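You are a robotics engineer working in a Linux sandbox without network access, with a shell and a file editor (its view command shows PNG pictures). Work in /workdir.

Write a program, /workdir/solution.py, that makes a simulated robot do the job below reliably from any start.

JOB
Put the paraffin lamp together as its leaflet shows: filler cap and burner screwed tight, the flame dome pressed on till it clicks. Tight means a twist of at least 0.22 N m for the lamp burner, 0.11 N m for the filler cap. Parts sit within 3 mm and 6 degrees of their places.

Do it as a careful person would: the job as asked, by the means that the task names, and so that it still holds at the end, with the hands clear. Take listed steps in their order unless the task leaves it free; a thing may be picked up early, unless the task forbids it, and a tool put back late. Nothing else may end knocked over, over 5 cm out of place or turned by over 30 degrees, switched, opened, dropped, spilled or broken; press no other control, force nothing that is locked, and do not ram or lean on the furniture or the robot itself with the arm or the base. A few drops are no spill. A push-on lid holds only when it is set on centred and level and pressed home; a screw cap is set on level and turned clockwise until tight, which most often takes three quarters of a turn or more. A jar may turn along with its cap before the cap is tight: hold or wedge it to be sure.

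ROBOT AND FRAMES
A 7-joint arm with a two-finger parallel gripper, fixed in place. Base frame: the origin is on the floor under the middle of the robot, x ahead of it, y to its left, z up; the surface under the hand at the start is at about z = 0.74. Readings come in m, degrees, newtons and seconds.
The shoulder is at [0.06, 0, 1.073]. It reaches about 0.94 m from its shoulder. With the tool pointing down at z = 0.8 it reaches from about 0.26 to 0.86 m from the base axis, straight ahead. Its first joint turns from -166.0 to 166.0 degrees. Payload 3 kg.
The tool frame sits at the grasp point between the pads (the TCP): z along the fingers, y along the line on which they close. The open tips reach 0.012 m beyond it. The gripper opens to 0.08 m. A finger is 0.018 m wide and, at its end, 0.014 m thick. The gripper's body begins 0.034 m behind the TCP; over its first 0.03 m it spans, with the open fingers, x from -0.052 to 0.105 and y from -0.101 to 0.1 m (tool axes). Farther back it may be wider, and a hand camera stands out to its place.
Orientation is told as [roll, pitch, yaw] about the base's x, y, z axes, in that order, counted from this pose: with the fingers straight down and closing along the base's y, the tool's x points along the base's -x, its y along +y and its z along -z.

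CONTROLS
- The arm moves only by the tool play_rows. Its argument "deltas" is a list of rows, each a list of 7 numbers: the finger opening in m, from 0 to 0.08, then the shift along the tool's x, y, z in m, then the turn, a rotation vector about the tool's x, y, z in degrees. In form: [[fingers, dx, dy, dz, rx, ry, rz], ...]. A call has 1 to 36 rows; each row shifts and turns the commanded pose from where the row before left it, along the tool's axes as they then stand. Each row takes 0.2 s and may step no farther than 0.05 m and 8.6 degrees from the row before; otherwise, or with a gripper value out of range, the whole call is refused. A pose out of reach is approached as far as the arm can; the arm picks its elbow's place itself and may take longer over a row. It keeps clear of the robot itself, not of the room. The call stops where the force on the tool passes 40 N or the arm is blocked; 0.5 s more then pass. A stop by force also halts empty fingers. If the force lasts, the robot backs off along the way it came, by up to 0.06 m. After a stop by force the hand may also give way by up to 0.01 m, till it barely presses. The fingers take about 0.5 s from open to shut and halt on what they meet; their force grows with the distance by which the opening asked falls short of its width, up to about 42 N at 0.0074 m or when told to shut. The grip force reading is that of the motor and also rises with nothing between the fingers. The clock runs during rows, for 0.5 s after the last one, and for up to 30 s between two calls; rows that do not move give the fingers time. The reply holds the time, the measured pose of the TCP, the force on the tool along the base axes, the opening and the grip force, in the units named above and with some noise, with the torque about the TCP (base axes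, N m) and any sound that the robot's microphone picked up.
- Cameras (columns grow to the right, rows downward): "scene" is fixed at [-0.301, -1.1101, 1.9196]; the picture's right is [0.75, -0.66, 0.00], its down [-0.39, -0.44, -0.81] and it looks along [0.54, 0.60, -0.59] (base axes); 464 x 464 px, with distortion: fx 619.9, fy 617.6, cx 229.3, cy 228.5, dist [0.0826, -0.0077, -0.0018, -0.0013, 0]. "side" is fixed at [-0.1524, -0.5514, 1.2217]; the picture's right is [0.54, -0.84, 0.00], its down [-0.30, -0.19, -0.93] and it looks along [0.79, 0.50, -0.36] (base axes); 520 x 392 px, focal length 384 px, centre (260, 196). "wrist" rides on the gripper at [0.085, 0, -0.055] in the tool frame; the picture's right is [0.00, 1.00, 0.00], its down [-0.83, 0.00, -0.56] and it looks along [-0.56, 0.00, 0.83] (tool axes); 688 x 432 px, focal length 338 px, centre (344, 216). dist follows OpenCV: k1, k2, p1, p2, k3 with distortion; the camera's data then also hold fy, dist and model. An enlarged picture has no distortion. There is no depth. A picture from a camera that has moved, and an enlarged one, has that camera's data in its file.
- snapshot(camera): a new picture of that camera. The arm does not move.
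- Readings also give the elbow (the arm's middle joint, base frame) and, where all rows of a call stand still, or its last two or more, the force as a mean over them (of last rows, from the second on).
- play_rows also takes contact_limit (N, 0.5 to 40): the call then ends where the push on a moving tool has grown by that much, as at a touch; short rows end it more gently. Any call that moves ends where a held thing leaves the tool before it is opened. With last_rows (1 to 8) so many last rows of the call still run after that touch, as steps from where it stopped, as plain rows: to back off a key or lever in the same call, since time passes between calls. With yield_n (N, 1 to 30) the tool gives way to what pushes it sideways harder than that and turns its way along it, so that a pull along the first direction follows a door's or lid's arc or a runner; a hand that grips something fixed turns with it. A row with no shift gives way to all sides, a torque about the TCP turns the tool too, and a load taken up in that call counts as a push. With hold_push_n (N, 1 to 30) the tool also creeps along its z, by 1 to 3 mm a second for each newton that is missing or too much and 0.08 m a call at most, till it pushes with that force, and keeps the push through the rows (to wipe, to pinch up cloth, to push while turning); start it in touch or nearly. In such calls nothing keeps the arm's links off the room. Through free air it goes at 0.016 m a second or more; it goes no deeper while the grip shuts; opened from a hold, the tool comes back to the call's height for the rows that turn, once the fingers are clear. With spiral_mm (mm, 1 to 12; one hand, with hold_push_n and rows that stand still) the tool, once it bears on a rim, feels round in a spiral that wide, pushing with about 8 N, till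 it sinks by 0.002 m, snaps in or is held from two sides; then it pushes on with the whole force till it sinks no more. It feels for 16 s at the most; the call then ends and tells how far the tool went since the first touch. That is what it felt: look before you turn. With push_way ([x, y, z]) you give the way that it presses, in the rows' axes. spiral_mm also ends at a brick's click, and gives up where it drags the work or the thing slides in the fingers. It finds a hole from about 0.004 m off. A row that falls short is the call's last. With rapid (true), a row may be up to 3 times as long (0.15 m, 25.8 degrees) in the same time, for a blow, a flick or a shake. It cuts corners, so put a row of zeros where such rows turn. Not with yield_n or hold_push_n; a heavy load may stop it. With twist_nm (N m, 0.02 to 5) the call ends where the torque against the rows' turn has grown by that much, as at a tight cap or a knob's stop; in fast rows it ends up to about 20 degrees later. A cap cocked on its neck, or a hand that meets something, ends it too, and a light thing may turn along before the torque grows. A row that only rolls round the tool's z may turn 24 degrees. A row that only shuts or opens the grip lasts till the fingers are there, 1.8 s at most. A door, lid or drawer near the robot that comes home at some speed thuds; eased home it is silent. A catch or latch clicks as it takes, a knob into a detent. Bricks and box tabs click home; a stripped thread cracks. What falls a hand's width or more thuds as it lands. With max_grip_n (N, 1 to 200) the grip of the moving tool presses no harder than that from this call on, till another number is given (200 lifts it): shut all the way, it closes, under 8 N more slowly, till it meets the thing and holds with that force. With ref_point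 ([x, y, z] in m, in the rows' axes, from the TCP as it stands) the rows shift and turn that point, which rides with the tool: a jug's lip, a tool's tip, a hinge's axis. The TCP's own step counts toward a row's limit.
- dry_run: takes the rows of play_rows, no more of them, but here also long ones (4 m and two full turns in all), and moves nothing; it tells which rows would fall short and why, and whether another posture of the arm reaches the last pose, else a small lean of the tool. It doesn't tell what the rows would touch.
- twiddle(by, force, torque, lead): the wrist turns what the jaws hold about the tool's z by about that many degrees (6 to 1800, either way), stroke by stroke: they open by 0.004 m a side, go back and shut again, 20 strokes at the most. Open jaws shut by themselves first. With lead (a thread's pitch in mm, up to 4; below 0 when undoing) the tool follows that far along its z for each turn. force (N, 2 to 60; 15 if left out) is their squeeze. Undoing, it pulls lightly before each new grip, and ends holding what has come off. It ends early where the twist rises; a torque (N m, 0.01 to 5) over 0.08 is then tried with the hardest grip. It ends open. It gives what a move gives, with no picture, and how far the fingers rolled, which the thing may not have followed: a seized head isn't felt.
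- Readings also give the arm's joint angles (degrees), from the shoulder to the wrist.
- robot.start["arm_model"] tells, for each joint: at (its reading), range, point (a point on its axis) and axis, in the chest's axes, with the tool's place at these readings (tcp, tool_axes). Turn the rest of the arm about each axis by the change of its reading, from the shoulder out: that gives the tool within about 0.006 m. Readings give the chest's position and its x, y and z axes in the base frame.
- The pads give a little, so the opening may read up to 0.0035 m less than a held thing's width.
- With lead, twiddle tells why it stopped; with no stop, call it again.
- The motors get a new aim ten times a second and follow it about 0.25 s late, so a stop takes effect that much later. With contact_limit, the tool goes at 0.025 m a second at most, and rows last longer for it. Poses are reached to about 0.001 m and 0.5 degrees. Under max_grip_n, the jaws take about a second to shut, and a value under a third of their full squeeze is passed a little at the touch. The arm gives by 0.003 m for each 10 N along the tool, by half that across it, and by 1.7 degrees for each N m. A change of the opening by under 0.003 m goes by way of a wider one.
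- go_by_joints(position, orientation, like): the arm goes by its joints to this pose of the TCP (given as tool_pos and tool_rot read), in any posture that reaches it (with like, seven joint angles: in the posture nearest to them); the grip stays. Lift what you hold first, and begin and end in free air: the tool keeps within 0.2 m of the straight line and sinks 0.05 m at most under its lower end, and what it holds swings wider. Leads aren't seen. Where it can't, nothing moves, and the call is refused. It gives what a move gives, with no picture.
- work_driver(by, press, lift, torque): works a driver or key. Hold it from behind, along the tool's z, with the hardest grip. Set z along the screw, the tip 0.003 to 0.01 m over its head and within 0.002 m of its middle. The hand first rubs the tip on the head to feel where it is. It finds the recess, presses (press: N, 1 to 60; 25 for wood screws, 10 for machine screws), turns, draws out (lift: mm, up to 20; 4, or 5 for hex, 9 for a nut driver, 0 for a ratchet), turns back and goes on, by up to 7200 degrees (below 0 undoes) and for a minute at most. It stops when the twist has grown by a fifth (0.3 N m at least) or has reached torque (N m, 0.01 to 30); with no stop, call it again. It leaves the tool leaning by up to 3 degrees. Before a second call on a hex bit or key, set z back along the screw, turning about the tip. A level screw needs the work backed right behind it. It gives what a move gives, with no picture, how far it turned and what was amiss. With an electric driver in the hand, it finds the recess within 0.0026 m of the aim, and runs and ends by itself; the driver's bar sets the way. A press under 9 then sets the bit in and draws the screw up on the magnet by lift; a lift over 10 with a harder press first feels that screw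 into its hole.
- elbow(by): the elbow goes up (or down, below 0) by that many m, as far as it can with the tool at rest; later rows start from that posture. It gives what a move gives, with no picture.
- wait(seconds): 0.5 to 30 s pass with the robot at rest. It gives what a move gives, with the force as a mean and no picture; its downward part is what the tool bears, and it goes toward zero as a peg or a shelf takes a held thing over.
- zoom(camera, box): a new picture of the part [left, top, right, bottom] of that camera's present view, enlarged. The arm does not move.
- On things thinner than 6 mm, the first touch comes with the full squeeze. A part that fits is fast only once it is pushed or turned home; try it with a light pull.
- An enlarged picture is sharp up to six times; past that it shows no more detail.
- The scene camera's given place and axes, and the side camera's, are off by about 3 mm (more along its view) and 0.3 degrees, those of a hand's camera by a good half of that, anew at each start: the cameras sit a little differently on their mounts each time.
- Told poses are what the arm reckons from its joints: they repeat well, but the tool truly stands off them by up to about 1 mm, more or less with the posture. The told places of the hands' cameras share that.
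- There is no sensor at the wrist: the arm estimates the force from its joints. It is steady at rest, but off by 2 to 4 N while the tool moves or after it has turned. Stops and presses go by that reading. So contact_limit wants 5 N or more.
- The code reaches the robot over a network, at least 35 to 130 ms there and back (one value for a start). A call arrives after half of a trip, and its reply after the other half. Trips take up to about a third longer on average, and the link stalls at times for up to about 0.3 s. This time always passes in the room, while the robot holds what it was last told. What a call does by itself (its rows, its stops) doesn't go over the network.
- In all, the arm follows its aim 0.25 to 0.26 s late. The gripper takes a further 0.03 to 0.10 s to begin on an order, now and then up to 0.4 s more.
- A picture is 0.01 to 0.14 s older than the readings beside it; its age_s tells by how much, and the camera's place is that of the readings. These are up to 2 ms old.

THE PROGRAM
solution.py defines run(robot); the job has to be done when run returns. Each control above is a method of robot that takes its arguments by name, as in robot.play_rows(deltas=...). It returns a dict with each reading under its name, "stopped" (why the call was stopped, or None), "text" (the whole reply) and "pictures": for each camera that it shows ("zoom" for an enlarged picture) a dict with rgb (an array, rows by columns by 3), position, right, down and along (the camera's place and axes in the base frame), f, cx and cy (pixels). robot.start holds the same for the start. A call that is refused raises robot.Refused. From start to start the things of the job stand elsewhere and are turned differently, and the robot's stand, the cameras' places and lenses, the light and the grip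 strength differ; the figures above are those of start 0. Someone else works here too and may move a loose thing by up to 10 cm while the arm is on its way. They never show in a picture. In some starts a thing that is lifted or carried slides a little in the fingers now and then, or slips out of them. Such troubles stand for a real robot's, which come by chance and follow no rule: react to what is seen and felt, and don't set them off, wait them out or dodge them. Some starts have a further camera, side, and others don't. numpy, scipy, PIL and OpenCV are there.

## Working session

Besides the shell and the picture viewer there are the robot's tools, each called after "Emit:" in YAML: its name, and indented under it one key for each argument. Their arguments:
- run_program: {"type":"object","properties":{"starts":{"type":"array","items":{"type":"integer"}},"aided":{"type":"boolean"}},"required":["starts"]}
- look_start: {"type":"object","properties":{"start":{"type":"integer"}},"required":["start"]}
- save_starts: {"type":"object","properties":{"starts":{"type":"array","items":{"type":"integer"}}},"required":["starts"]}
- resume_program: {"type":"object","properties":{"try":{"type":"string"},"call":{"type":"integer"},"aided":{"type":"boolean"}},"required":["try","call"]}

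Start 0 reads:
clock: 0.0
tool_pos: [0.3899, -0.1467, 1.0701]
tool_rot: [-0.1, 0.1, -0.1]
force: [0.0, 0.0, 0.0]
wrist_torque: [0.0, 0.0, 0.0]
width: 0.0801
finger_force: 0.0
joint angles: [-22.2, -33.4, -1.6, 151.1, -1.1, 62.4, -22.9]
elbow: [-0.0381, 0.0379, 1.382]
chest position: [-0.0001, -0.0, 1.0731]
chest axes: [[1.0, 0.0, 0.0], [0.0, 1.0, 0.0], [0.0, 0.0, 1.0]]
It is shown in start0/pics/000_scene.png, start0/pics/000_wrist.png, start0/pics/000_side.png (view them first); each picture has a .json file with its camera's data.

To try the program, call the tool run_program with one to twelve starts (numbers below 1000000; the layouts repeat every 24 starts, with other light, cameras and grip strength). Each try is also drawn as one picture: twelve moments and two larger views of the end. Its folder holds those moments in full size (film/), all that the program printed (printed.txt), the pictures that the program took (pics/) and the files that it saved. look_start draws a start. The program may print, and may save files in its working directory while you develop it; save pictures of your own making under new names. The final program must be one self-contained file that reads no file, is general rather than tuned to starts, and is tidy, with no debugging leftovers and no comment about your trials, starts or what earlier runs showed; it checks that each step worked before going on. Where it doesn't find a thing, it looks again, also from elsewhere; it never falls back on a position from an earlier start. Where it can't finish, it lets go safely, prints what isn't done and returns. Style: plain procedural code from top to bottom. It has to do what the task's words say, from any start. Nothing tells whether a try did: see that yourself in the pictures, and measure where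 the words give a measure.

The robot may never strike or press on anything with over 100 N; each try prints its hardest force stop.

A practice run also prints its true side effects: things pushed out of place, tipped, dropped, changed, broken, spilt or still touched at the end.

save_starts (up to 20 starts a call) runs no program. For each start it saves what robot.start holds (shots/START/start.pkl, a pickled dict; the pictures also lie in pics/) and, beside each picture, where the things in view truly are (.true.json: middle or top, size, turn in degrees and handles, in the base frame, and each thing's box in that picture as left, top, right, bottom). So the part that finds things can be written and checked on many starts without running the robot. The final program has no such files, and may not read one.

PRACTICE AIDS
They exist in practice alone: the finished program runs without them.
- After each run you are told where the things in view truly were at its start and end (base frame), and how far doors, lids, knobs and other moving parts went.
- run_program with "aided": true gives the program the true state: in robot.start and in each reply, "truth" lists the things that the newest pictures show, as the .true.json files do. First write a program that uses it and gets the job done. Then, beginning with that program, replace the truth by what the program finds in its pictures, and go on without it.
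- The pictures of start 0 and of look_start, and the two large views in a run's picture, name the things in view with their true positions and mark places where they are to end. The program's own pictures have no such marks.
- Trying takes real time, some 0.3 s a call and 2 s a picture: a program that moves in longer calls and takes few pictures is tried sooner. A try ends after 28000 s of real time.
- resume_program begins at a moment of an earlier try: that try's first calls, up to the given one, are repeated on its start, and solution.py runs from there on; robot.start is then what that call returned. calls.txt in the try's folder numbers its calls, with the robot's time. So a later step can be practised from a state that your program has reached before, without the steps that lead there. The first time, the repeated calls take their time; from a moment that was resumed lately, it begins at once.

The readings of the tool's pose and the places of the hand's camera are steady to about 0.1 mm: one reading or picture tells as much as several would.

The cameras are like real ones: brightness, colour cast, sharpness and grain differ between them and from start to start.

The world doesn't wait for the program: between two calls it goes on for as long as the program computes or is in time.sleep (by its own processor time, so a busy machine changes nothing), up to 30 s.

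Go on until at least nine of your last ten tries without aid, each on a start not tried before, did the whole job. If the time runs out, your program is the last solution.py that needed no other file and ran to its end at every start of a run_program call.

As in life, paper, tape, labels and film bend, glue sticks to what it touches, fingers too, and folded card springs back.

```bash
cd /workdir; ls -laR . | head -60; cat start0/pics/*.json
```

```text
.:
total 16
drwxr-xr-x  4 agent agent 4096 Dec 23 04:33 .
drwxr-xr-x 22 root  root  4096 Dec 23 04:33 ..
drwxr-xr-x  2 agent agent 4096 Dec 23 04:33 pics
drwxr-xr-x  3 agent agent 4096 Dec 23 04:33 start0

./pics:
total 8
drwxr-xr-x 2 agent agent 4096 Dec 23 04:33 .
drwxr-xr-x 4 agent agent 4096 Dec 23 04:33 ..

./start0:
total 12
drwxr-xr-x 3 agent agent 4096 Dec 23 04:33 .
drwxr-xr-x 4 agent agent 4096 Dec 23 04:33 ..
drwxr-xr-x 2 agent agent 4096 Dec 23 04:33 pics

./start0/pics:
total 956
drwxr-xr-x 2 agent agent   4096 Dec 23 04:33 .
drwxr-xr-x 3 agent agent   4096 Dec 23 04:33 ..
-rw-r--r-- 1 agent agent    278 Jan  1  1970 000_scene.json
-rw-r--r-- 1 agent agent 299135 Jan  1  1970 000_scene.png
-rw-r--r-- 1 agent agent    196 Jan  1  1970 000_side.json
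-rw-r--r-- 1 agent agent 275939 Jan  1  1970 000_side.png
-rw-r--r-- 1 agent agent    197 Jan  1  1970 000_wrist.json
-rw-r--r-- 1 agent agent 375125 Jan  1  1970 000_wrist.png
{"position": [-0.301, -1.1101, 1.9196], "right": [0.7477, -0.6641, 0.0], "down": [-0.3912, -0.4404, -0.8081], "along": [0.5366, 0.6042, -0.589], "f": 619.9, "cx": 229.3, "cy": 228.5, "fy": 617.6, "dist": [0.0826, -0.0077, -0.0018, -0.0013, 0], "model": "radial", "age_s": 0.088}{"position": [-0.1524, -0.5514, 1.2217], "right": [0.5352, -0.8447, 0.0], "down": [-0.3014, -0.191, -0.9342], "along": [0.7891, 0.5, -0.3568], "f": 384.4, "cx": 260.0, "cy": 196.0, "age_s": 0.067}{"position": [0.3055, -0.1472, 1.1239], "right": [0.0018, 1.0, -0.0018], "down": [0.8269, -0.0005, 0.5622], "along": [0.5622, -0.0025, -0.827], "f": 337.7, "cx": 344.0, "cy": 216.0, "age_s": 0.021}
```

View /workdir/start0/pics/000_scene.png

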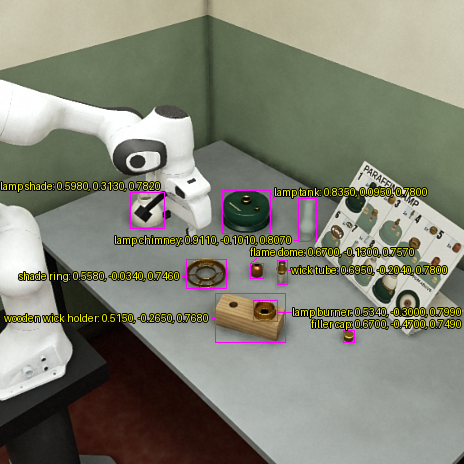

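View /workdir/start0/pics/000_wrist.png

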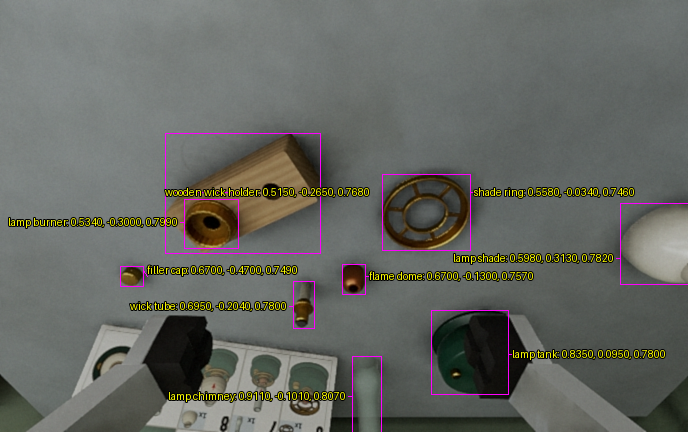

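View /workdir/start0/pics/000_side.png

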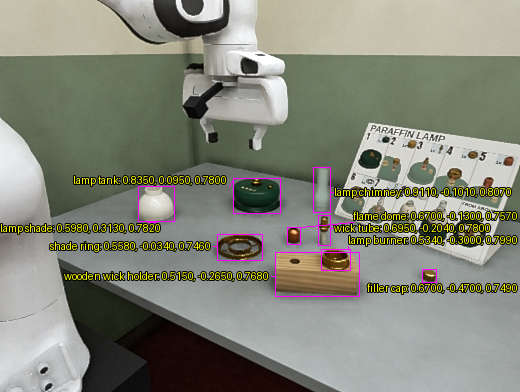

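Emit:
save_starts:
  starts: [0,1,2,3,4,5,6,7,8,9,10,11]

```text
shots/0: start.pkl, pics/000_scene.true.json, pics/000_wrist.true.json, pics/000_side.true.json
shots/1: start.pkl, pics/000_scene.true.json, pics/000_wrist.true.json, pics/000_side.true.json
shots/2: start.pkl, pics/000_scene.true.json, pics/000_wrist.true.json, pics/000_side.true.json
shots/3: start.pkl, pics/000_scene.true.json, pics/000_wrist.true.json, pics/000_side.true.json
shots/4: start.pkl, pics/000_scene.true.json, pics/000_wrist.true.json, pics/000_side.true.json
shots/5: start.pkl, pics/000_scene.true.json, pics/000_wrist.true.json, pics/000_side.true.json
shots/6: start.pkl, pics/000_scene.true.json, pics/000_wrist.true.json, pics/000_side.true.json
shots/7: start.pkl, pics/000_scene.true.json, pics/000_wrist.true.json, pics/000_side.true.json
shots/8: start.pkl, pics/000_scene.true.json, pics/000_wrist.true.json, pics/000_side.true.json
shots/9: start.pkl, pics/000_scene.true.json, pics/000_wrist.true.json, pics/000_side.true.json
shots/10: start.pkl, pics/000_scene.true.json, pics/000_wrist.true.json, pics/000_side.true.json
shots/11: start.pkl, pics/000_scene.true.json, pics/000_wrist.true.json, pics/000_side.true.json
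```

```bash
cd /workdir; cat > solution.py <<'EOF'
import numpy as np
def run(robot):
    s = robot.start
    for k,v in s.items():
        if k!='pictures': print(k, v)
    robot.zoom(camera='side', box=[330,110,520,270])
    robot.zoom(camera='side', box=[350,120,440,200])
    robot.zoom(camera='side', box=[430,120,520,200])
    robot.zoom(camera='side', box=[330,170,430,250])
    robot.zoom(camera='side', box=[410,180,510,260])
    robot.zoom(camera='side', box=[210,160,370,300])
    robot.zoom(camera='scene', box=[315,155,464,335])
EOF
nproc; free -g; python3 -V; pip list 2>/dev/null
```

```text
2
               total        used        free      shared  buff/cache   available
Mem:               3           0           3           0           0           3
Swap:              0           0           0
Python 3.13.15
```

Emit:
run_program:
  starts: [0]
  aided: true

```text
start 0: the program ran to its end; ended at 1 s after 7 calls; force stops 0; side effects: none; picture: runs/002_start0/film.png
truly, at the start (base frame, m): lamp tank middle [0.835, 0.095, 0.78], turned -95.0 degrees; wick tube middle [0.695, -0.204, 0.78], turned 178.0 degrees; shade ring middle [0.558, -0.034, 0.746], turned -96.0 degrees; lamp chimney middle [0.911, -0.101, 0.807], turned 113.0 degrees; lamp shade middle [0.598, 0.313, 0.782], turned -147.0 degrees; filler cap middle [0.67, -0.47, 0.749], turned 44.0 degrees; lamp burner middle [0.534, -0.3, 0.799], turned -62.0 degrees; flame dome middle [0.67, -0.13, 0.757], turned -54.0 degrees; wooden wick holder middle [0.515, -0.265, 0.768], turned -62.0 degrees
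truly, at the end (base frame, m): lamp tank middle [0.835, 0.095, 0.78], turned -95.0 degrees; wick tube middle [0.695, -0.204, 0.78], turned 178.0 degrees; shade ring middle [0.558, -0.034, 0.746], turned -96.0 degrees; lamp chimney middle [0.911, -0.101, 0.807], turned 113.0 degrees; lamp shade middle [0.598, 0.313, 0.782], turned -147.0 degrees; filler cap middle [0.67, -0.47, 0.749], turned 44.0 degrees; lamp burner middle [0.534, -0.3, 0.799], turned -62.0 degrees; flame dome middle [0.67, -0.13, 0.757], turned -54.0 degrees; wooden wick holder middle [0.515, -0.265, 0.768], turned -62.0 degrees
1, 0.0379, 1.382]
chest position: [-0.0001, -0.0, 1.0731]
chest axes: [[1.0, 0.0, 0.0], [0.0, 1.0, 0.0], [0.0, 0.0, 1.0]]
clock 0.0
tool_pos [0.3899, -0.1467, 1.0701]
tool_rot [-0.1, 0.1, -0.1]
force [0.0, 0.0, 0.0]
wrist_torque [0.0, 0.0, 0.0]
width 0.0801
finger_force 0.0
joint angles [-22.2, -33.4, -1.6, 151.1, -1.1, 62.4, -22.9]
elbow [-0.0381, 0.0379, 1.382]
chest position [-0.0001, -0.0, 1.0731]
chest axes [[1.0, 0.0, 0.0], [0.0, 1.0, 0.0], [0.0, 0.0, 1.0]]
truth [{'name': 'lamp tank', 'centre': [0.835, 0.095, 0.78], 'size': [0.156, 0.156, 0.08], 'yaw': -95.0, 'tilt': 0, 'foot_top_z': [0.74, 0.82]}, {'name': 'wick tube', 'centre': [0.695, -0.204, 0.78], 'size': [0.031, 0.031, 0.079], 'yaw': 178.0, 'tilt': 0, 'foot_top_z': [0.74, 0.819]}, {'name': 'shade ring', 'centre': [0.558, -0.034, 0.746], 'size': [0.115, 0.115, 0.013], 'yaw': -96.0, 'tilt': 0, 'foot_top_z': [0.74, 0.753]}, {'name': 'lamp chimney', 'centre': [0.911, -0.101, 0.807], 'size': [0.053, 0.053, 0.135], 'yaw': 113.0, 'tilt': 0, 'foot_top_z': [0.74, 0.875]}, {'name': 'lamp shade', 'centre': [0.598, 0.313, 0.782], 'size': [0.106, 0.106, 0.084], 'yaw': -147.0, 'tilt': 0, 'foot_top_z': [0.74, 0.824]}, {'name':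 'filler cap', 'centre': [0.67, -0.47, 0.749], 'size': [0.027, 0.027, 0.017], 'yaw': 44.0, 'tilt': 0, 'foot_top_z': [0.74, 0.757]}, {'name': 'lamp burner', 'centre': [0.534, -0.3, 0.799], 'size': [0.059, 0.059, 0.031], 'yaw': -62.0, 'tilt': 0, 'foot_top_z': [0.784, 0.815]}, {'name': 'flame dome', 'centre': [0.67, -0.13, 0.757], 'size': [0.034, 0.034, 0.035], 'yaw': -54.0, 'tilt': 0, 'foot_top_z': [0.74, 0.775]}, {'name': 'wooden wick holder', 'centre': [0.515, -0.265, 0.768], 'size': [0.17, 0.07, 0.055], 'yaw': -62.0, 'tilt': 0, 'foot_top_z': [0.74, 0.795]}]
arm_model {'at': [-22.2, -33.45, -1.6, 151.07, -1.12, 62.41, -22.89], 'range': [[-164.0, 164.0], [-99.0, 99.0], [-164.0, 164.0], [6.0, 174.0], [-164.0, 164.0], [-33.0, 179.0], [-209.0, 119.0]], 'point': [[0.06, 0.0, 0.0], [0.06, 0.0, 0.0], [-0.1013, 0.0658, 0.2637], [-0.0384, 0.0377, 0.3091], [0.3092, -0.112, 0.2041], [0.3092, -0.112, 0.2041], [0.3901, -0.1466, 0.0971]], 'axis': [[0.0, 0.0, 1.0], [0.3779, 0.9259, 0.0], [-0.5103, 0.2083, 0.8344], [0.3993, 0.9167, 0.0154], [0.8151, -0.3473, -0.4637], [0.391, 0.9204, -0.0019], [-0.0013, -0.0015, -1.0]], 'slides': [False, False, False, False, False, False, False], 'tcp': [0.3899, -0.1467, -0.0029], 'tool_axes': [[-1.0, 0.0022, 0.0013], [0.0022, 1.0, -0.0015], [-0.0013, -0.0015, -1.0]]}
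```

```bash
cd /workdir; ls -R runs | head -50; cat runs/002_start0/calls.txt; head -c 1500 runs/002_start0/printed.txt; cat shots/0/pics/000_wrist.true.json; python3 -c "
import cv2, numpy, scipy, PIL; print(cv2.__version__, numpy.__version__, scipy.__version__, PIL.__version__)"
```

```text
runs:
002_start0

runs/002_start0:
calls.txt
film
film.png
pics
printed.txt
solution.py

runs/002_start0/film:
00_0s.png
01_0s.png
02_0s.png
03_0s.png
04_0s.png
05_0s.png
06_1s.png
07_1s.png
08_1s.png
09_1s.png
10_1s.png
11_1s.png

runs/002_start0/pics:
000_scene.json
000_scene.png
000_side.json
000_side.png
000_wrist.json
000_wrist.png
001_zoom.json
001_zoom.png
002_zoom.json
002_zoom.png
003_zoom.json
003_zoom.png
004_zoom.json
004_zoom.png
005_zoom.json
005_zoom.png
006_zoom.json
006_zoom.png
007_zoom.json
007_zoom.png
1 0.1 s zoom
2 0.2 s zoom
3 0.4 s zoom
4 0.5 s zoom
5 0.7 s zoom
6 0.8 s zoom
7 1.0 s zoom
stopped None
text clock: 0.0
tool_pos: [0.3899, -0.1467, 1.0701]
tool_rot: [-0.1, 0.1, -0.1]
force: [0.0, 0.0, 0.0]
wrist_torque: [0.0, 0.0, 0.0]
width: 0.0801
finger_force: 0.0
joint angles: [-22.2, -33.4, -1.6, 151.1, -1.1, 62.4, -22.9]
elbow: [-0.0381, 0.0379, 1.382]
chest position: [-0.0001, -0.0, 1.0731]
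chest axes: [[1.0, 0.0, 0.0], [0.0, 1.0, 0.0], [0.0, 0.0, 1.0]]
clock 0.0
tool_pos [0.3899, -0.1467, 1.0701]
tool_rot [-0.1, 0.1, -0.1]
force [0.0, 0.0, 0.0]
wrist_torque [0.0, 0.0, 0.0]
width 0.0801
finger_force 0.0
joint angles [-22.2, -33.4, -1.6, 151.1, -1.1, 62.4, -22.9]
elbow [-0.0381, 0.0379, 1.382]
chest position [-0.0001, -0.0, 1.0731]
chest axes [[1.0, 0.0, 0.0], [0.0, 1.0, 0.0], [0.0, 0.0, 1.0]]
truth [{'name': 'lamp tank', 'centre': [0.835, 0.095, 0.78], 'size': [0.156, 0.156, 0.08], 'yaw': -95.0, 'tilt': 0, 'foot_top_z': [0.74, 0.82]}, {'name': 'wick tube', 'centre': [0.695, -0.204, 0.78], 'size': [0.031, 0.031, 0.079], 'yaw': 178.0, 'tilt': 0, 'foot_top_z': [0.74, 0.819]}, {'name': 'shade ring', 'centre': [0.558, -0.034, 0.746], 'size': [0.115, 0.115, 0.013], 'yaw': -96.0, 'tilt': 0, 'foot_top_z': [0.74, 0.753]}, {'name': 'lamp chimney', 'centre': [0.911, -0.101, 0.807], 'size': [0.053, 0.053, 0.135], 'yaw': 113.0, 'tilt': 0, 'foot_top_z': [0.74, 0.875]}, {'name': 'lamp shade', 'centre': [0.598, 0.313, 0.782], 'size': [0.106, 0.106, 0.084], 'yaw': -147.0, 'tilt': 0, 'foot_top_z': [0.74, 0.824]}, {'name': 'filler cap', 'centre': [0.67, -0.47, 0.749], 'size':{"time_s": 0.0, "things": [{"name": "lamp tank", "centre": [0.835, 0.095, 0.78], "size": [0.156, 0.156, 0.08], "yaw": -95.0, "tilt": 0, "foot_top_z": [0.74, 0.82], "box": [431, 310, 508, 394]}, {"name": "wick tube", "centre": [0.695, -0.204, 0.78], "size": [0.031, 0.031, 0.079], "yaw": 178.0, "tilt": 0, "foot_top_z": [0.74, 0.819], "box": [293, 281, 314, 328]}, {"name": "shade ring", "centre": [0.558, -0.034, 0.746], "size": [0.115, 0.115, 0.013], "yaw": -96.0, "tilt": 0, "foot_top_z": [0.74, 0.753], "box": [382, 174, 470, 250]}, {"name": "lamp chimney", "centre": [0.911, -0.101, 0.807], "size": [0.053, 0.053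, 0.135], "yaw": 113.0, "tilt": 0, "foot_top_z": [0.74, 0.875], "box": [352, 356, 381, 432]}, {"name": "lamp shade", "centre": [0.598, 0.313, 0.782], "size": [0.106, 0.106, 0.084], "yaw": -147.0, "tilt": 0, "foot_top_z": [0.74, 0.824], "box": [620, 203, 688, 284]}, {"name": "filler cap", "centre": [0.67, -0.47, 0.749], "size": [0.027, 0.027, 0.017], "yaw": 44.0, "tilt": 0, "foot_top_z": [0.74, 0.757], "box": [120, 266, 143, 286]}, {"name": "lamp burner", "centre": [0.534, -0.3, 0.799], "size": [0.059, 0.059, 0.031], "yaw": -62.0, "tilt": 0, "foot_top_z": [0.784, 0.815], "box": [184, 199, 238, 248]}, {"name": "flame dome", "centre": [0.67, -0.13, 0.757], "size": [0.034, 0.034, 0.035], "yaw": -54.0, "tilt": 0, "foot_top_z": [0.74, 0.775], "box": [342, 264, 365, 294]}, {"name": "wooden wick holder", "centre": [0.515, -0.265, 0.768], "size": [0.17, 0.07, 0.055], "yaw": -62.0, "tilt": 0, "foot_top_z": [0.74, 0.795], "box": [165, 133, 320, 253]}]}4.12.0 2.3.5 1.16.1 12.3.0
```

View /workdir/runs/002_start0/pics/001_zoom.png

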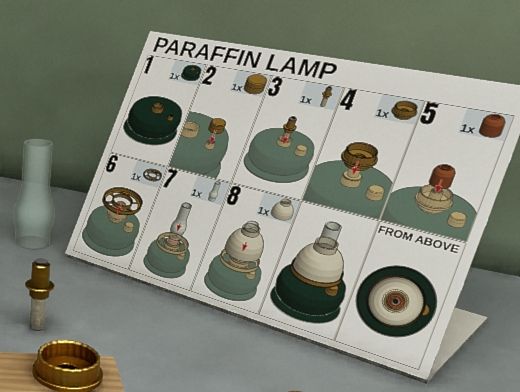

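View /workdir/runs/002_start0/pics/002_zoom.png

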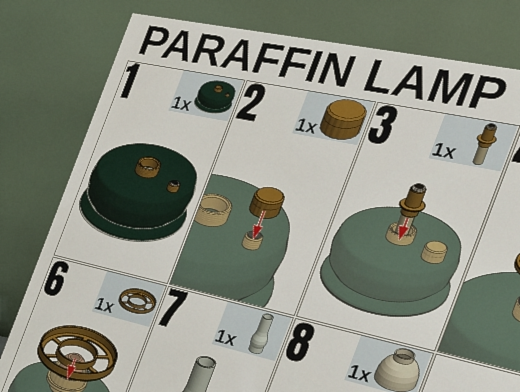

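View /workdir/runs/002_start0/pics/003_zoom.png

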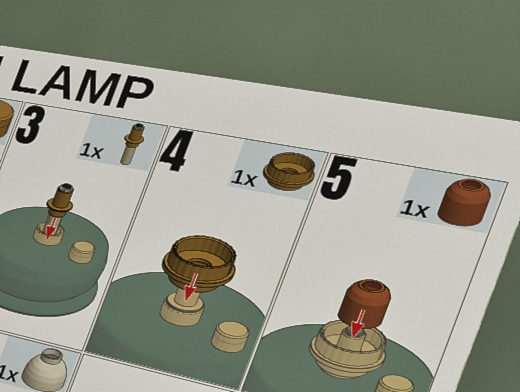

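View /workdir/runs/002_start0/pics/006_zoom.png

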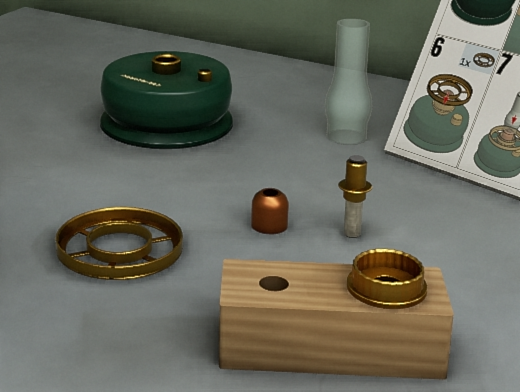

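View /workdir/runs/002_start0/pics/007_zoom.png

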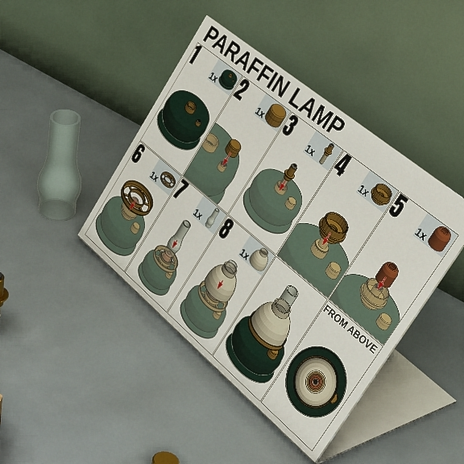

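```bash
cd /workdir; cat > mont.py <<'EOF'
import sys, cv2, numpy as np
def mont(files, cols, out, w=None):
    ims=[cv2.imread(f) for f in files]
    ims=[i for i in ims if i is not None]
    if w: ims=[cv2.resize(i,(w,int(i.shape[0]*w/i.shape[1])),interpolation=cv2.INTER_AREA if w<i.shape[1] else cv2.INTER_CUBIC) for i in ims]
    H=max(i.shape[0] for i in ims); W=max(i.shape[1] for i in ims)
    rows=(len(ims)+cols-1)//cols
    M=np.zeros((rows*H,cols*W,3),np.uint8)
    for k,i in enumerate(ims):
        r,c=divmod(k,cols); M[r*H:r*H+i.shape[0],c*W:c*W+i.shape[1]]=i
    cv2.imwrite(out,M)
if __name__=='__main__':
    out=sys.argv[1]; cols=int(sys.argv[2]); w=int(sys.argv[3])
    mont(sys.argv[4:],cols,out,w or None)
EOF
mkdir -p tmp; python3 mont.py tmp/scenes.png 4 0 shots/{0,1,2,3,4,5,6,7,8,9,10,11}/pics/000_scene.png
python3 mont.py tmp/wrists.png 3 600 shots/{0,1,2,3,4,5,6,7,8,9,10,11}/pics/000_wrist.png
python3 - <<'EOF'
import pickle,json
for s in range(12):
    d=pickle.load(open(f'/workdir/shots/{s}/start.pkl','rb'))
    print(s,d['tool_pos'],d['tool_rot'],list(d['pictures']),d['chest position'])
    for c,p in d['pictures'].items():
        print('   ',c,p['rgb'].shape,{k:v for k,v in p.items() if k in('position','f','cx','cy','dist','model')})
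    T={}
    for c in d['pictures']:
        for t in json.load(open(f'/workdir/shots/{s}/pics/000_{c}.true.json'))['things']: T[t['name']]=t
    for n,t in T.items(): print('      ',n,t['centre'],t['size'],t['yaw'],t['tilt'],t['foot_top_z'])
EOF
```

```text
0 [0.3899, -0.1467, 1.0701] [-0.1, 0.1, -0.1] ['scene', 'wrist', 'side'] [-0.0001, -0.0, 1.0731]
    scene (464, 464, 3) {'position': array([-0.301 , -1.1101,  1.9196]), 'f': 619.9, 'cx': 229.3, 'cy': 228.5, 'dist': array([ 0.0826, -0.0077, -0.0018, -0.0013,  0.    ]), 'model': 'radial'}
    wrist (432, 688, 3) {'position': array([ 0.3055, -0.1472,  1.1239]), 'f': 337.7, 'cx': 344.0, 'cy': 216.0}
    side (392, 520, 3) {'position': array([-0.1524, -0.5514,  1.2217]), 'f': 384.4, 'cx': 260.0, 'cy': 196.0}
       lamp tank [0.835, 0.095, 0.78] [0.156, 0.156, 0.08] -95.0 0 [0.74, 0.82]
       wick tube [0.695, -0.204, 0.78] [0.031, 0.031, 0.079] 178.0 0 [0.74, 0.819]
       shade ring [0.558, -0.034, 0.746] [0.115, 0.115, 0.013] -96.0 0 [0.74, 0.753]
       lamp chimney [0.911, -0.101, 0.807] [0.053, 0.053, 0.135] 113.0 0 [0.74, 0.875]
       lamp shade [0.598, 0.313, 0.782] [0.106, 0.106, 0.084] -147.0 0 [0.74, 0.824]
       filler cap [0.67, -0.47, 0.749] [0.027, 0.027, 0.017] 44.0 0 [0.74, 0.757]
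       lamp burner [0.534, -0.3, 0.799] [0.059, 0.059, 0.031] -62.0 0 [0.784, 0.815]
       flame dome [0.67, -0.13, 0.757] [0.034, 0.034, 0.035] -54.0 0 [0.74, 0.775]
       wooden wick holder [0.515, -0.265, 0.768] [0.17, 0.07, 0.055] -62.0 0 [0.74, 0.795]
1 [0.4169, 0.2617, 1.0584] [0.0, 0.0, 0.0] ['scene', 'wrist', 'side'] [0.0001, -0.0001, 1.073]
    scene (464, 464, 3) {'position': array([ 0.3685, -0.8812,  1.4056]), 'f': 433.5, 'cx': 229.3, 'cy': 228.5, 'dist': array([ 0.0826, -0.0077, -0.0018, -0.0013,  0.    ]), 'model': 'radial'}
    wrist (432, 688, 3) {'position': array([0.3325, 0.261 , 1.112 ]), 'f': 337.7, 'cx': 344.0, 'cy': 216.0}
    side (392, 520, 3) {'position': array([-0.2441, -1.4326,  1.5186]), 'f': 538.5, 'cx': 260.0, 'cy': 196.0}
       lamp tank [0.662, -0.142, 0.78] [0.156, 0.156, 0.08] 179.0 0 [0.74, 0.82]
       wick tube [0.773, -0.265, 0.78] [0.031, 0.031, 0.079] 79.0 0 [0.74, 0.819]
       shade ring [0.653, 0.029, 0.746] [0.115, 0.115, 0.013] -22.0 0 [0.74, 0.753]
       lamp chimney [0.761, -0.371, 0.807] [0.053, 0.053, 0.135] 81.0 0 [0.74, 0.875]
       lamp shade [0.693, 0.232, 0.782] [0.106, 0.106, 0.084] 28.0 0 [0.74, 0.824]
       filler cap [0.8, -0.041, 0.749] [0.027, 0.027, 0.017] 67.0 0 [0.74, 0.757]
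       lamp burner [0.627, -0.38, 0.799] [0.059, 0.059, 0.031] -75.0 0 [0.784, 0.815]
       flame dome [0.832, -0.148, 0.757] [0.034, 0.034, 0.035] 115.0 0 [0.74, 0.775]
2 [0.5152, 0.0685, 1.0641] [0.0, -0.1, 0.0] ['scene', 'wrist', 'side'] [-0.0, 0.0001, 1.073]
    scene (464, 464, 3) {'position': array([-0.117 , -0.9609,  1.654 ]), 'f': 573.0, 'cx': 229.3, 'cy': 228.5, 'dist': array([ 0.0826, -0.0077, -0.0018, -0.0013,  0.    ]), 'model': 'radial'}
    wrist (432, 688, 3) {'position': array([0.4295, 0.0696, 1.1174]), 'f': 337.7, 'cx': 344.0, 'cy': 216.0}
    side (392, 520, 3) {'position': array([ 0.2678, -0.9503,  1.1767]), 'f': 492.9, 'cx': 260.0, 'cy': 196.0}
       lamp tank [0.665, -0.044, 0.78] [0.156, 0.156, 0.08] 171.0 0 [0.74, 0.82]
       wick tube [0.639, -0.205, 0.78] [0.031, 0.031, 0.079] -66.0 0 [0.74, 0.819]
       shade ring [0.583, 0.127, 0.746] [0.115, 0.115, 0.013] 177.0 0 [0.74, 0.753]
       lamp chimney [0.459, -0.056, 0.807] [0.053, 0.053, 0.135] -110.0 0 [0.74, 0.875]
       lamp shade [0.707, 0.416, 0.782] [0.106, 0.106, 0.084] -122.0 0 [0.74, 0.824]
       filler cap [0.656, -0.279, 0.749] [0.027, 0.027, 0.017] -97.0 0 [0.74, 0.757]
       lamp burner [0.532, -0.329, 0.799] [0.059, 0.059, 0.031] -86.0 0 [0.784, 0.815]
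       flame dome [0.313, -0.269, 0.757] [0.034, 0.034, 0.035] 51.0 0 [0.74, 0.775]
3 [0.4468, 0.0354, 1.086] [0.0, 0.0, 0.0] ['scene', 'wrist', 'side'] [-0.0001, -0.0, 1.073]
    scene (464, 464, 3) {'position': array([ 0.2272, -0.9183,  1.5356]), 'f': 412.3, 'cx': 229.3, 'cy': 228.5, 'dist': array([ 0.0826, -0.0077, -0.0018, -0.0013,  0.    ]), 'model': 'radial'}
    wrist (432, 688, 3) {'position': array([0.3624, 0.0352, 1.1395]), 'f': 337.7, 'cx': 344.0, 'cy': 216.0}
    side (392, 520, 3) {'position': array([-0.2752, -1.6073,  1.5285]), 'f': 538.5, 'cx': 260.0, 'cy': 196.0}
       lamp tank [0.617, -0.135, 0.78] [0.156, 0.156, 0.08] -116.0 0 [0.74, 0.82]
       wick tube [0.683, -0.286, 0.78] [0.031, 0.031, 0.079] -81.0 0 [0.74, 0.819]
       shade ring [0.566, 0.099, 0.746] [0.115, 0.115, 0.013] 23.0 0 [0.74, 0.753]
       lamp chimney [0.729, 0.031, 0.807] [0.053, 0.053, 0.135] 46.0 0 [0.74, 0.875]
       lamp shade [0.697, 0.3, 0.782] [0.106, 0.106, 0.084] 133.0 0 [0.74, 0.824]
       filler cap [0.708, -0.388, 0.749] [0.027, 0.027, 0.017] 177.0 0 [0.74, 0.757]
       lamp burner [0.497, -0.415, 0.799] [0.059, 0.059, 0.031] -55.0 0 [0.784, 0.815]
       flame dome [0.794, -0.059, 0.757] [0.034, 0.034, 0.035] 122.0 0 [0.74, 0.775]
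4 [0.4117, -0.1577, 1.0686] [0.0, 0.0, 0.0] ['scene', 'wrist', 'side'] [0.0001, 0.0001, 1.0731]
    scene (464, 464, 3) {'position': array([-0.0489, -0.835 ,  1.9487]), 'f': 567.4, 'cx': 229.3, 'cy': 228.5, 'dist': array([ 0.0826, -0.0077, -0.0018, -0.0013,  0.    ]), 'model': 'radial'}
    wrist (432, 688, 3) {'position': array([ 0.3273, -0.1575,  1.1225]), 'f': 337.7, 'cx': 344.0, 'cy': 216.0}
    side (392, 520, 3) {'position': array([ 0.2509, -1.1106,  1.2628]), 'f': 445.3, 'cx': 260.0, 'cy': 196.0}
       lamp tank [0.718, -0.301, 0.78] [0.156, 0.156, 0.08] 86.0 0 [0.74, 0.82]
       wick tube [0.753, -0.51, 0.78] [0.031, 0.031, 0.079] -23.0 0 [0.74, 0.819]
       shade ring [0.49, -0.133, 0.746] [0.115, 0.115, 0.013] -84.0 0 [0.74, 0.753]
       lamp chimney [0.676, -0.167, 0.807] [0.053, 0.053, 0.135] -77.0 0 [0.74, 0.875]
       lamp shade [0.796, 0.061, 0.782] [0.106, 0.106, 0.084] 71.0 0 [0.74, 0.824]
       filler cap [0.657, -0.514, 0.749] [0.027, 0.027, 0.017] -15.0 0 [0.74, 0.757]
       lamp burner [0.476, -0.447, 0.799] [0.059, 0.059, 0.031] -113.0 0 [0.784, 0.815]
       flame dome [0.832, -0.128, 0.757] [0.034, 0.034, 0.035] 13.0 0 [0.74, 0.775]
       wooden wick holder [0.491, -0.41, 0.768] [0.17, 0.07, 0.055] -113.0 0 [0.74, 0.795]
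5 [0.3832, 0.144, 1.0631] [0.0, 0.0, 0.0] ['scene', 'wrist', 'side'] [-0.0, 0.0003, 1.073]
    scene (464, 464, 3) {'position': array([ 0.1119, -0.4478,  1.6044]), 'f': 407.3, 'cx': 229.3, 'cy': 228.5, 'dist': array([ 0.0826, -0.0077, -0.0018, -0.0013,  0.    ]), 'model': 'radial'}
    wrist (432, 688, 3) {'position': array([0.2989, 0.1442, 1.117 ]), 'f': 337.7, 'cx': 344.0, 'cy': 216.0}
    side (392, 520, 3) {'position': array([ 0.0968, -0.7558,  1.0889]), 'f': 446.8, 'cx': 260.0, 'cy': 196.0}
       lamp tank [0.673, 0.029, 0.78] [0.156, 0.156, 0.08] 1.0 0 [0.74, 0.82]
       wick tube [0.57, -0.257, 0.78] [0.031, 0.031, 0.079] 51.0 0 [0.74, 0.819]
       shade ring [0.472, 0.142, 0.746] [0.115, 0.115, 0.013] 143.0 0 [0.74, 0.753]
       lamp chimney [0.686, 0.182, 0.807] [0.053, 0.053, 0.135] 99.0 0 [0.74, 0.875]
       lamp shade [0.739, 0.387, 0.782] [0.106, 0.106, 0.084] -171.0 0 [0.74, 0.824]
       filler cap [0.6, -0.091, 0.749] [0.027, 0.027, 0.017] -82.0 0 [0.74, 0.757]
       lamp burner [0.687, -0.285, 0.799] [0.059, 0.059, 0.031] -84.0 0 [0.784, 0.815]
       flame dome [0.53, -0.1, 0.757] [0.034, 0.034, 0.035] 71.0 0 [0.74, 0.775]
6 [0.4353, 0.2148, 1.0756] [0.0, 0.0, -0.1] ['scene', 'wrist', 'side'] [0.0001, 0.0, 1.0729]
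    scene (464, 464, 3) {'position': array([ 0.1908, -0.4865,  1.5697]), 'f': 364.7, 'cx': 229.3, 'cy': 228.5, 'dist': array([ 0.0826, -0.0077, -0.0018, -0.0013,  0.    ]), 'model': 'radial'}
    wrist (432, 688, 3) {'position': array([0.3494, 0.2147, 1.1294]), 'f': 337.7, 'cx': 344.0, 'cy': 216.0}
    side (392, 520, 3) {'position': array([-0.183 , -0.9411,  1.1858]), 'f': 538.5, 'cx': 260.0, 'cy': 196.0}
       lamp tank [0.622, -0.017, 0.78] [0.156, 0.156, 0.08] -141.0 0 [0.74, 0.82]
       wick tube [0.766, -0.348, 0.78] [0.031, 0.031, 0.079] 71.0 0 [0.74, 0.819]
       shade ring [0.579, 0.233, 0.746] [0.115, 0.115, 0.013] -174.0 0 [0.74, 0.753]
       lamp chimney [0.885, 0.025, 0.807] [0.053, 0.053, 0.135] -153.0 0 [0.74, 0.875]
       lamp shade [0.768, 0.207, 0.782] [0.106, 0.106, 0.084] -19.0 0 [0.74, 0.824]
       filler cap [0.587, -0.175, 0.749] [0.027, 0.027, 0.017] 106.0 0 [0.74, 0.757]
       lamp burner [0.683, -0.353, 0.799] [0.059, 0.059, 0.031] -89.0 0 [0.784, 0.815]
       flame dome [0.915, -0.061, 0.757] [0.034, 0.034, 0.035] 153.0 0 [0.74, 0.775]
7 [0.4114, 0.2323, 1.0486] [0.0, 0.0, 0.0] ['scene', 'wrist', 'side'] [-0.0001, -0.0002, 1.073]
    scene (464, 464, 3) {'position': array([-0.1057, -0.8995,  1.7375]), 'f': 531.4, 'cx': 229.3, 'cy': 228.5, 'dist': array([ 0.0826, -0.0077, -0.0018, -0.0013,  0.    ]), 'model': 'radial'}
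    wrist (432, 688, 3) {'position': array([0.3257, 0.2325, 1.1027]), 'f': 337.7, 'cx': 344.0, 'cy': 216.0}
    side (392, 520, 3) {'position': array([ 0.0744, -0.9312,  1.1018]), 'f': 452.0, 'cx': 260.0, 'cy': 196.0}
       lamp tank [0.531, -0.101, 0.78] [0.156, 0.156, 0.08] -78.0 0 [0.74, 0.82]
       wick tube [0.492, -0.52, 0.78] [0.031, 0.031, 0.079] -150.0 0 [0.74, 0.819]
       shade ring [0.738, -0.135, 0.746] [0.115, 0.115, 0.013] 20.0 0 [0.74, 0.753]
       lamp chimney [0.781, 0.054, 0.807] [0.053, 0.053, 0.135] 13.0 0 [0.74, 0.875]
       lamp shade [0.65, 0.121, 0.782] [0.106, 0.106, 0.084] 136.0 0 [0.74, 0.824]
       filler cap [0.406, -0.275, 0.749] [0.027, 0.027, 0.017] -35.0 0 [0.74, 0.757]
       lamp burner [0.69, -0.417, 0.799] [0.059, 0.059, 0.031] -107.0 0 [0.784, 0.815]
       flame dome [0.837, -0.354, 0.757] [0.034, 0.034, 0.035] 143.0 0 [0.74, 0.775]
8 [0.4566, 0.1705, 1.0335] [0.0, 0.0, 0.0] ['scene', 'wrist', 'side'] [-0.0001, -0.0001, 1.0732]
    scene (464, 464, 3) {'position': array([ 0.9239, -0.5471,  1.6856]), 'f': 386.3, 'cx': 229.3, 'cy': 228.5, 'dist': array([ 0.0826, -0.0077, -0.0018, -0.0013,  0.    ]), 'model': 'radial'}
    wrist (432, 688, 3) {'position': array([0.3716, 0.1711, 1.0875]), 'f': 337.7, 'cx': 344.0, 'cy': 216.0}
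    side (392, 520, 3) {'position': array([ 0.1924, -1.214 ,  1.4803]), 'f': 538.5, 'cx': 260.0, 'cy': 196.0}
       lamp tank [0.572, -0.002, 0.78] [0.156, 0.156, 0.08] -9.0 0 [0.74, 0.82]
       wick tube [0.501, -0.4, 0.78] [0.031, 0.031, 0.079] 6.0 0 [0.74, 0.819]
       shade ring [0.794, 0.076, 0.746] [0.115, 0.115, 0.013] -92.0 0 [0.74, 0.753]
       lamp chimney [0.629, 0.167, 0.807] [0.053, 0.053, 0.135] 17.0 0 [0.74, 0.875]
       lamp shade [0.694, 0.383, 0.782] [0.106, 0.106, 0.084] -109.0 0 [0.74, 0.824]
       filler cap [0.721, -0.048, 0.749] [0.027, 0.027, 0.017] 76.0 0 [0.74, 0.757]
       lamp burner [0.436, -0.234, 0.799] [0.059, 0.059, 0.031] -96.0 0 [0.784, 0.815]
       flame dome [0.521, 0.136, 0.757] [0.034, 0.034, 0.035] -138.0 0 [0.74, 0.775]
       wooden wick holder [0.44, -0.194, 0.768] [0.17, 0.07, 0.055] -96.0 0 [0.74, 0.795]
9 [0.4717, 0.2388, 1.0121] [0.0, 0.0, -0.1] ['scene', 'wrist', 'side'] [0.0001, -0.0, 1.0729]
    scene (464, 464, 3) {'position': array([ 0.2253, -0.6608,  1.7007]), 'f': 386.9, 'cx': 229.3, 'cy': 228.5, 'dist': array([ 0.0826, -0.0077, -0.0018, -0.0013,  0.    ]), 'model': 'radial'}
    wrist (432, 688, 3) {'position': array([0.386, 0.239, 1.066]), 'f': 337.7, 'cx': 344.0, 'cy': 216.0}
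    side (392, 520, 3) {'position': array([-0.0575, -1.2063,  1.4418]), 'f': 538.5, 'cx': 260.0, 'cy': 196.0}
       lamp tank [0.756, -0.202, 0.78] [0.156, 0.156, 0.08] 180.0 0 [0.74, 0.82]
       wick tube [0.779, -0.515, 0.78] [0.031, 0.031, 0.079] 150.0 0 [0.74, 0.819]
       shade ring [0.485, -0.077, 0.746] [0.115, 0.115, 0.013] -64.0 0 [0.74, 0.753]
       lamp chimney [0.786, 0.007, 0.807] [0.053, 0.053, 0.135] -170.0 0 [0.74, 0.875]
       lamp shade [0.833, 0.154, 0.782] [0.106, 0.106, 0.084] 63.0 0 [0.74, 0.824]
       filler cap [0.855, -0.03, 0.749] [0.027, 0.027, 0.017] 116.0 0 [0.74, 0.757]
       lamp burner [0.656, -0.427, 0.799] [0.059, 0.059, 0.031] -101.0 0 [0.784, 0.815]
       flame dome [0.613, -0.189, 0.757] [0.034, 0.034, 0.035] -8.0 0 [0.74, 0.775]
10 [0.4651, -0.1379, 1.032] [0.0, 0.0, 0.2] ['scene', 'wrist', 'side'] [-0.0002, 0.0001, 1.0729]
    scene (464, 464, 3) {'position': array([ 0.4291, -0.7694,  1.5761]), 'f': 420.0, 'cx': 229.3, 'cy': 228.5, 'dist': array([ 0.0826, -0.0077, -0.0018, -0.0013,  0.    ]), 'model': 'radial'}
    wrist (432, 688, 3) {'position': array([ 0.3801, -0.1385,  1.0859]), 'f': 337.7, 'cx': 344.0, 'cy': 216.0}
    side (392, 520, 3) {'position': array([ 0.1647, -1.2647,  1.252 ]), 'f': 538.5, 'cx': 260.0, 'cy': 196.0}
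       lamp tank [0.677, -0.148, 0.78] [0.156, 0.156, 0.08] -123.0 0 [0.74, 0.82]
       wick tube [0.674, -0.445, 0.78] [0.031, 0.031, 0.079] 63.0 0 [0.74, 0.819]
       shade ring [0.571, 0.074, 0.746] [0.115, 0.115, 0.013] -73.0 0 [0.74, 0.753]
       lamp chimney [0.9, 0.034, 0.807] [0.053, 0.053, 0.135] -64.0 0 [0.74, 0.875]
       lamp shade [0.62, 0.291, 0.782] [0.106, 0.106, 0.084] -42.0 0 [0.74, 0.824]
       filler cap [0.806, -0.438, 0.749] [0.027, 0.027, 0.017] -2.0 0 [0.74, 0.757]
       lamp burner [0.574, -0.44, 0.799] [0.059, 0.059, 0.031] -66.0 0 [0.784, 0.815]
       flame dome [0.523, -0.112, 0.757] [0.034, 0.034, 0.035] 172.0 0 [0.74, 0.775]
       wooden wick holder [0.557, -0.404, 0.768] [0.17, 0.07, 0.055] -66.0 0 [0.74, 0.795]
11 [0.3805, 0.0094, 1.0624] [0.0, -0.1, 0.0] ['scene', 'wrist', 'side'] [-0.0, -0.0, 1.0729]
    scene (464, 464, 3) {'position': array([ 0.0901, -0.7114,  1.5271]), 'f': 389.9, 'cx': 229.3, 'cy': 228.5, 'dist': array([ 0.0826, -0.0077, -0.0018, -0.0013,  0.    ]), 'model': 'radial'}
    wrist (432, 688, 3) {'position': array([0.2958, 0.0101, 1.1161]), 'f': 337.7, 'cx': 344.0, 'cy': 216.0}
    side (392, 520, 3) {'position': array([-0.5666, -1.2814,  1.4421]), 'f': 538.5, 'cx': 260.0, 'cy': 196.0}
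       lamp tank [0.778, -0.009, 0.78] [0.156, 0.156, 0.08] 10.0 0 [0.74, 0.82]
       wick tube [0.685, -0.163, 0.78] [0.031, 0.031, 0.079] -53.0 0 [0.74, 0.819]
       shade ring [0.541, -0.058, 0.746] [0.115, 0.115, 0.013] 2.0 0 [0.74, 0.753]
       lamp chimney [0.732, 0.189, 0.807] [0.053, 0.053, 0.135] -70.0 0 [0.74, 0.875]
       lamp shade [0.779, 0.322, 0.782] [0.106, 0.106, 0.084] 138.0 0 [0.74, 0.824]
       filler cap [0.763, -0.153, 0.749] [0.027, 0.027, 0.017] -160.0 0 [0.74, 0.757]
       lamp burner [0.626, -0.4, 0.799] [0.059, 0.059, 0.031] -118.0 0 [0.784, 0.815]
       flame dome [0.889, -0.196, 0.757] [0.034, 0.034, 0.035] -41.0 0 [0.74, 0.775]
```

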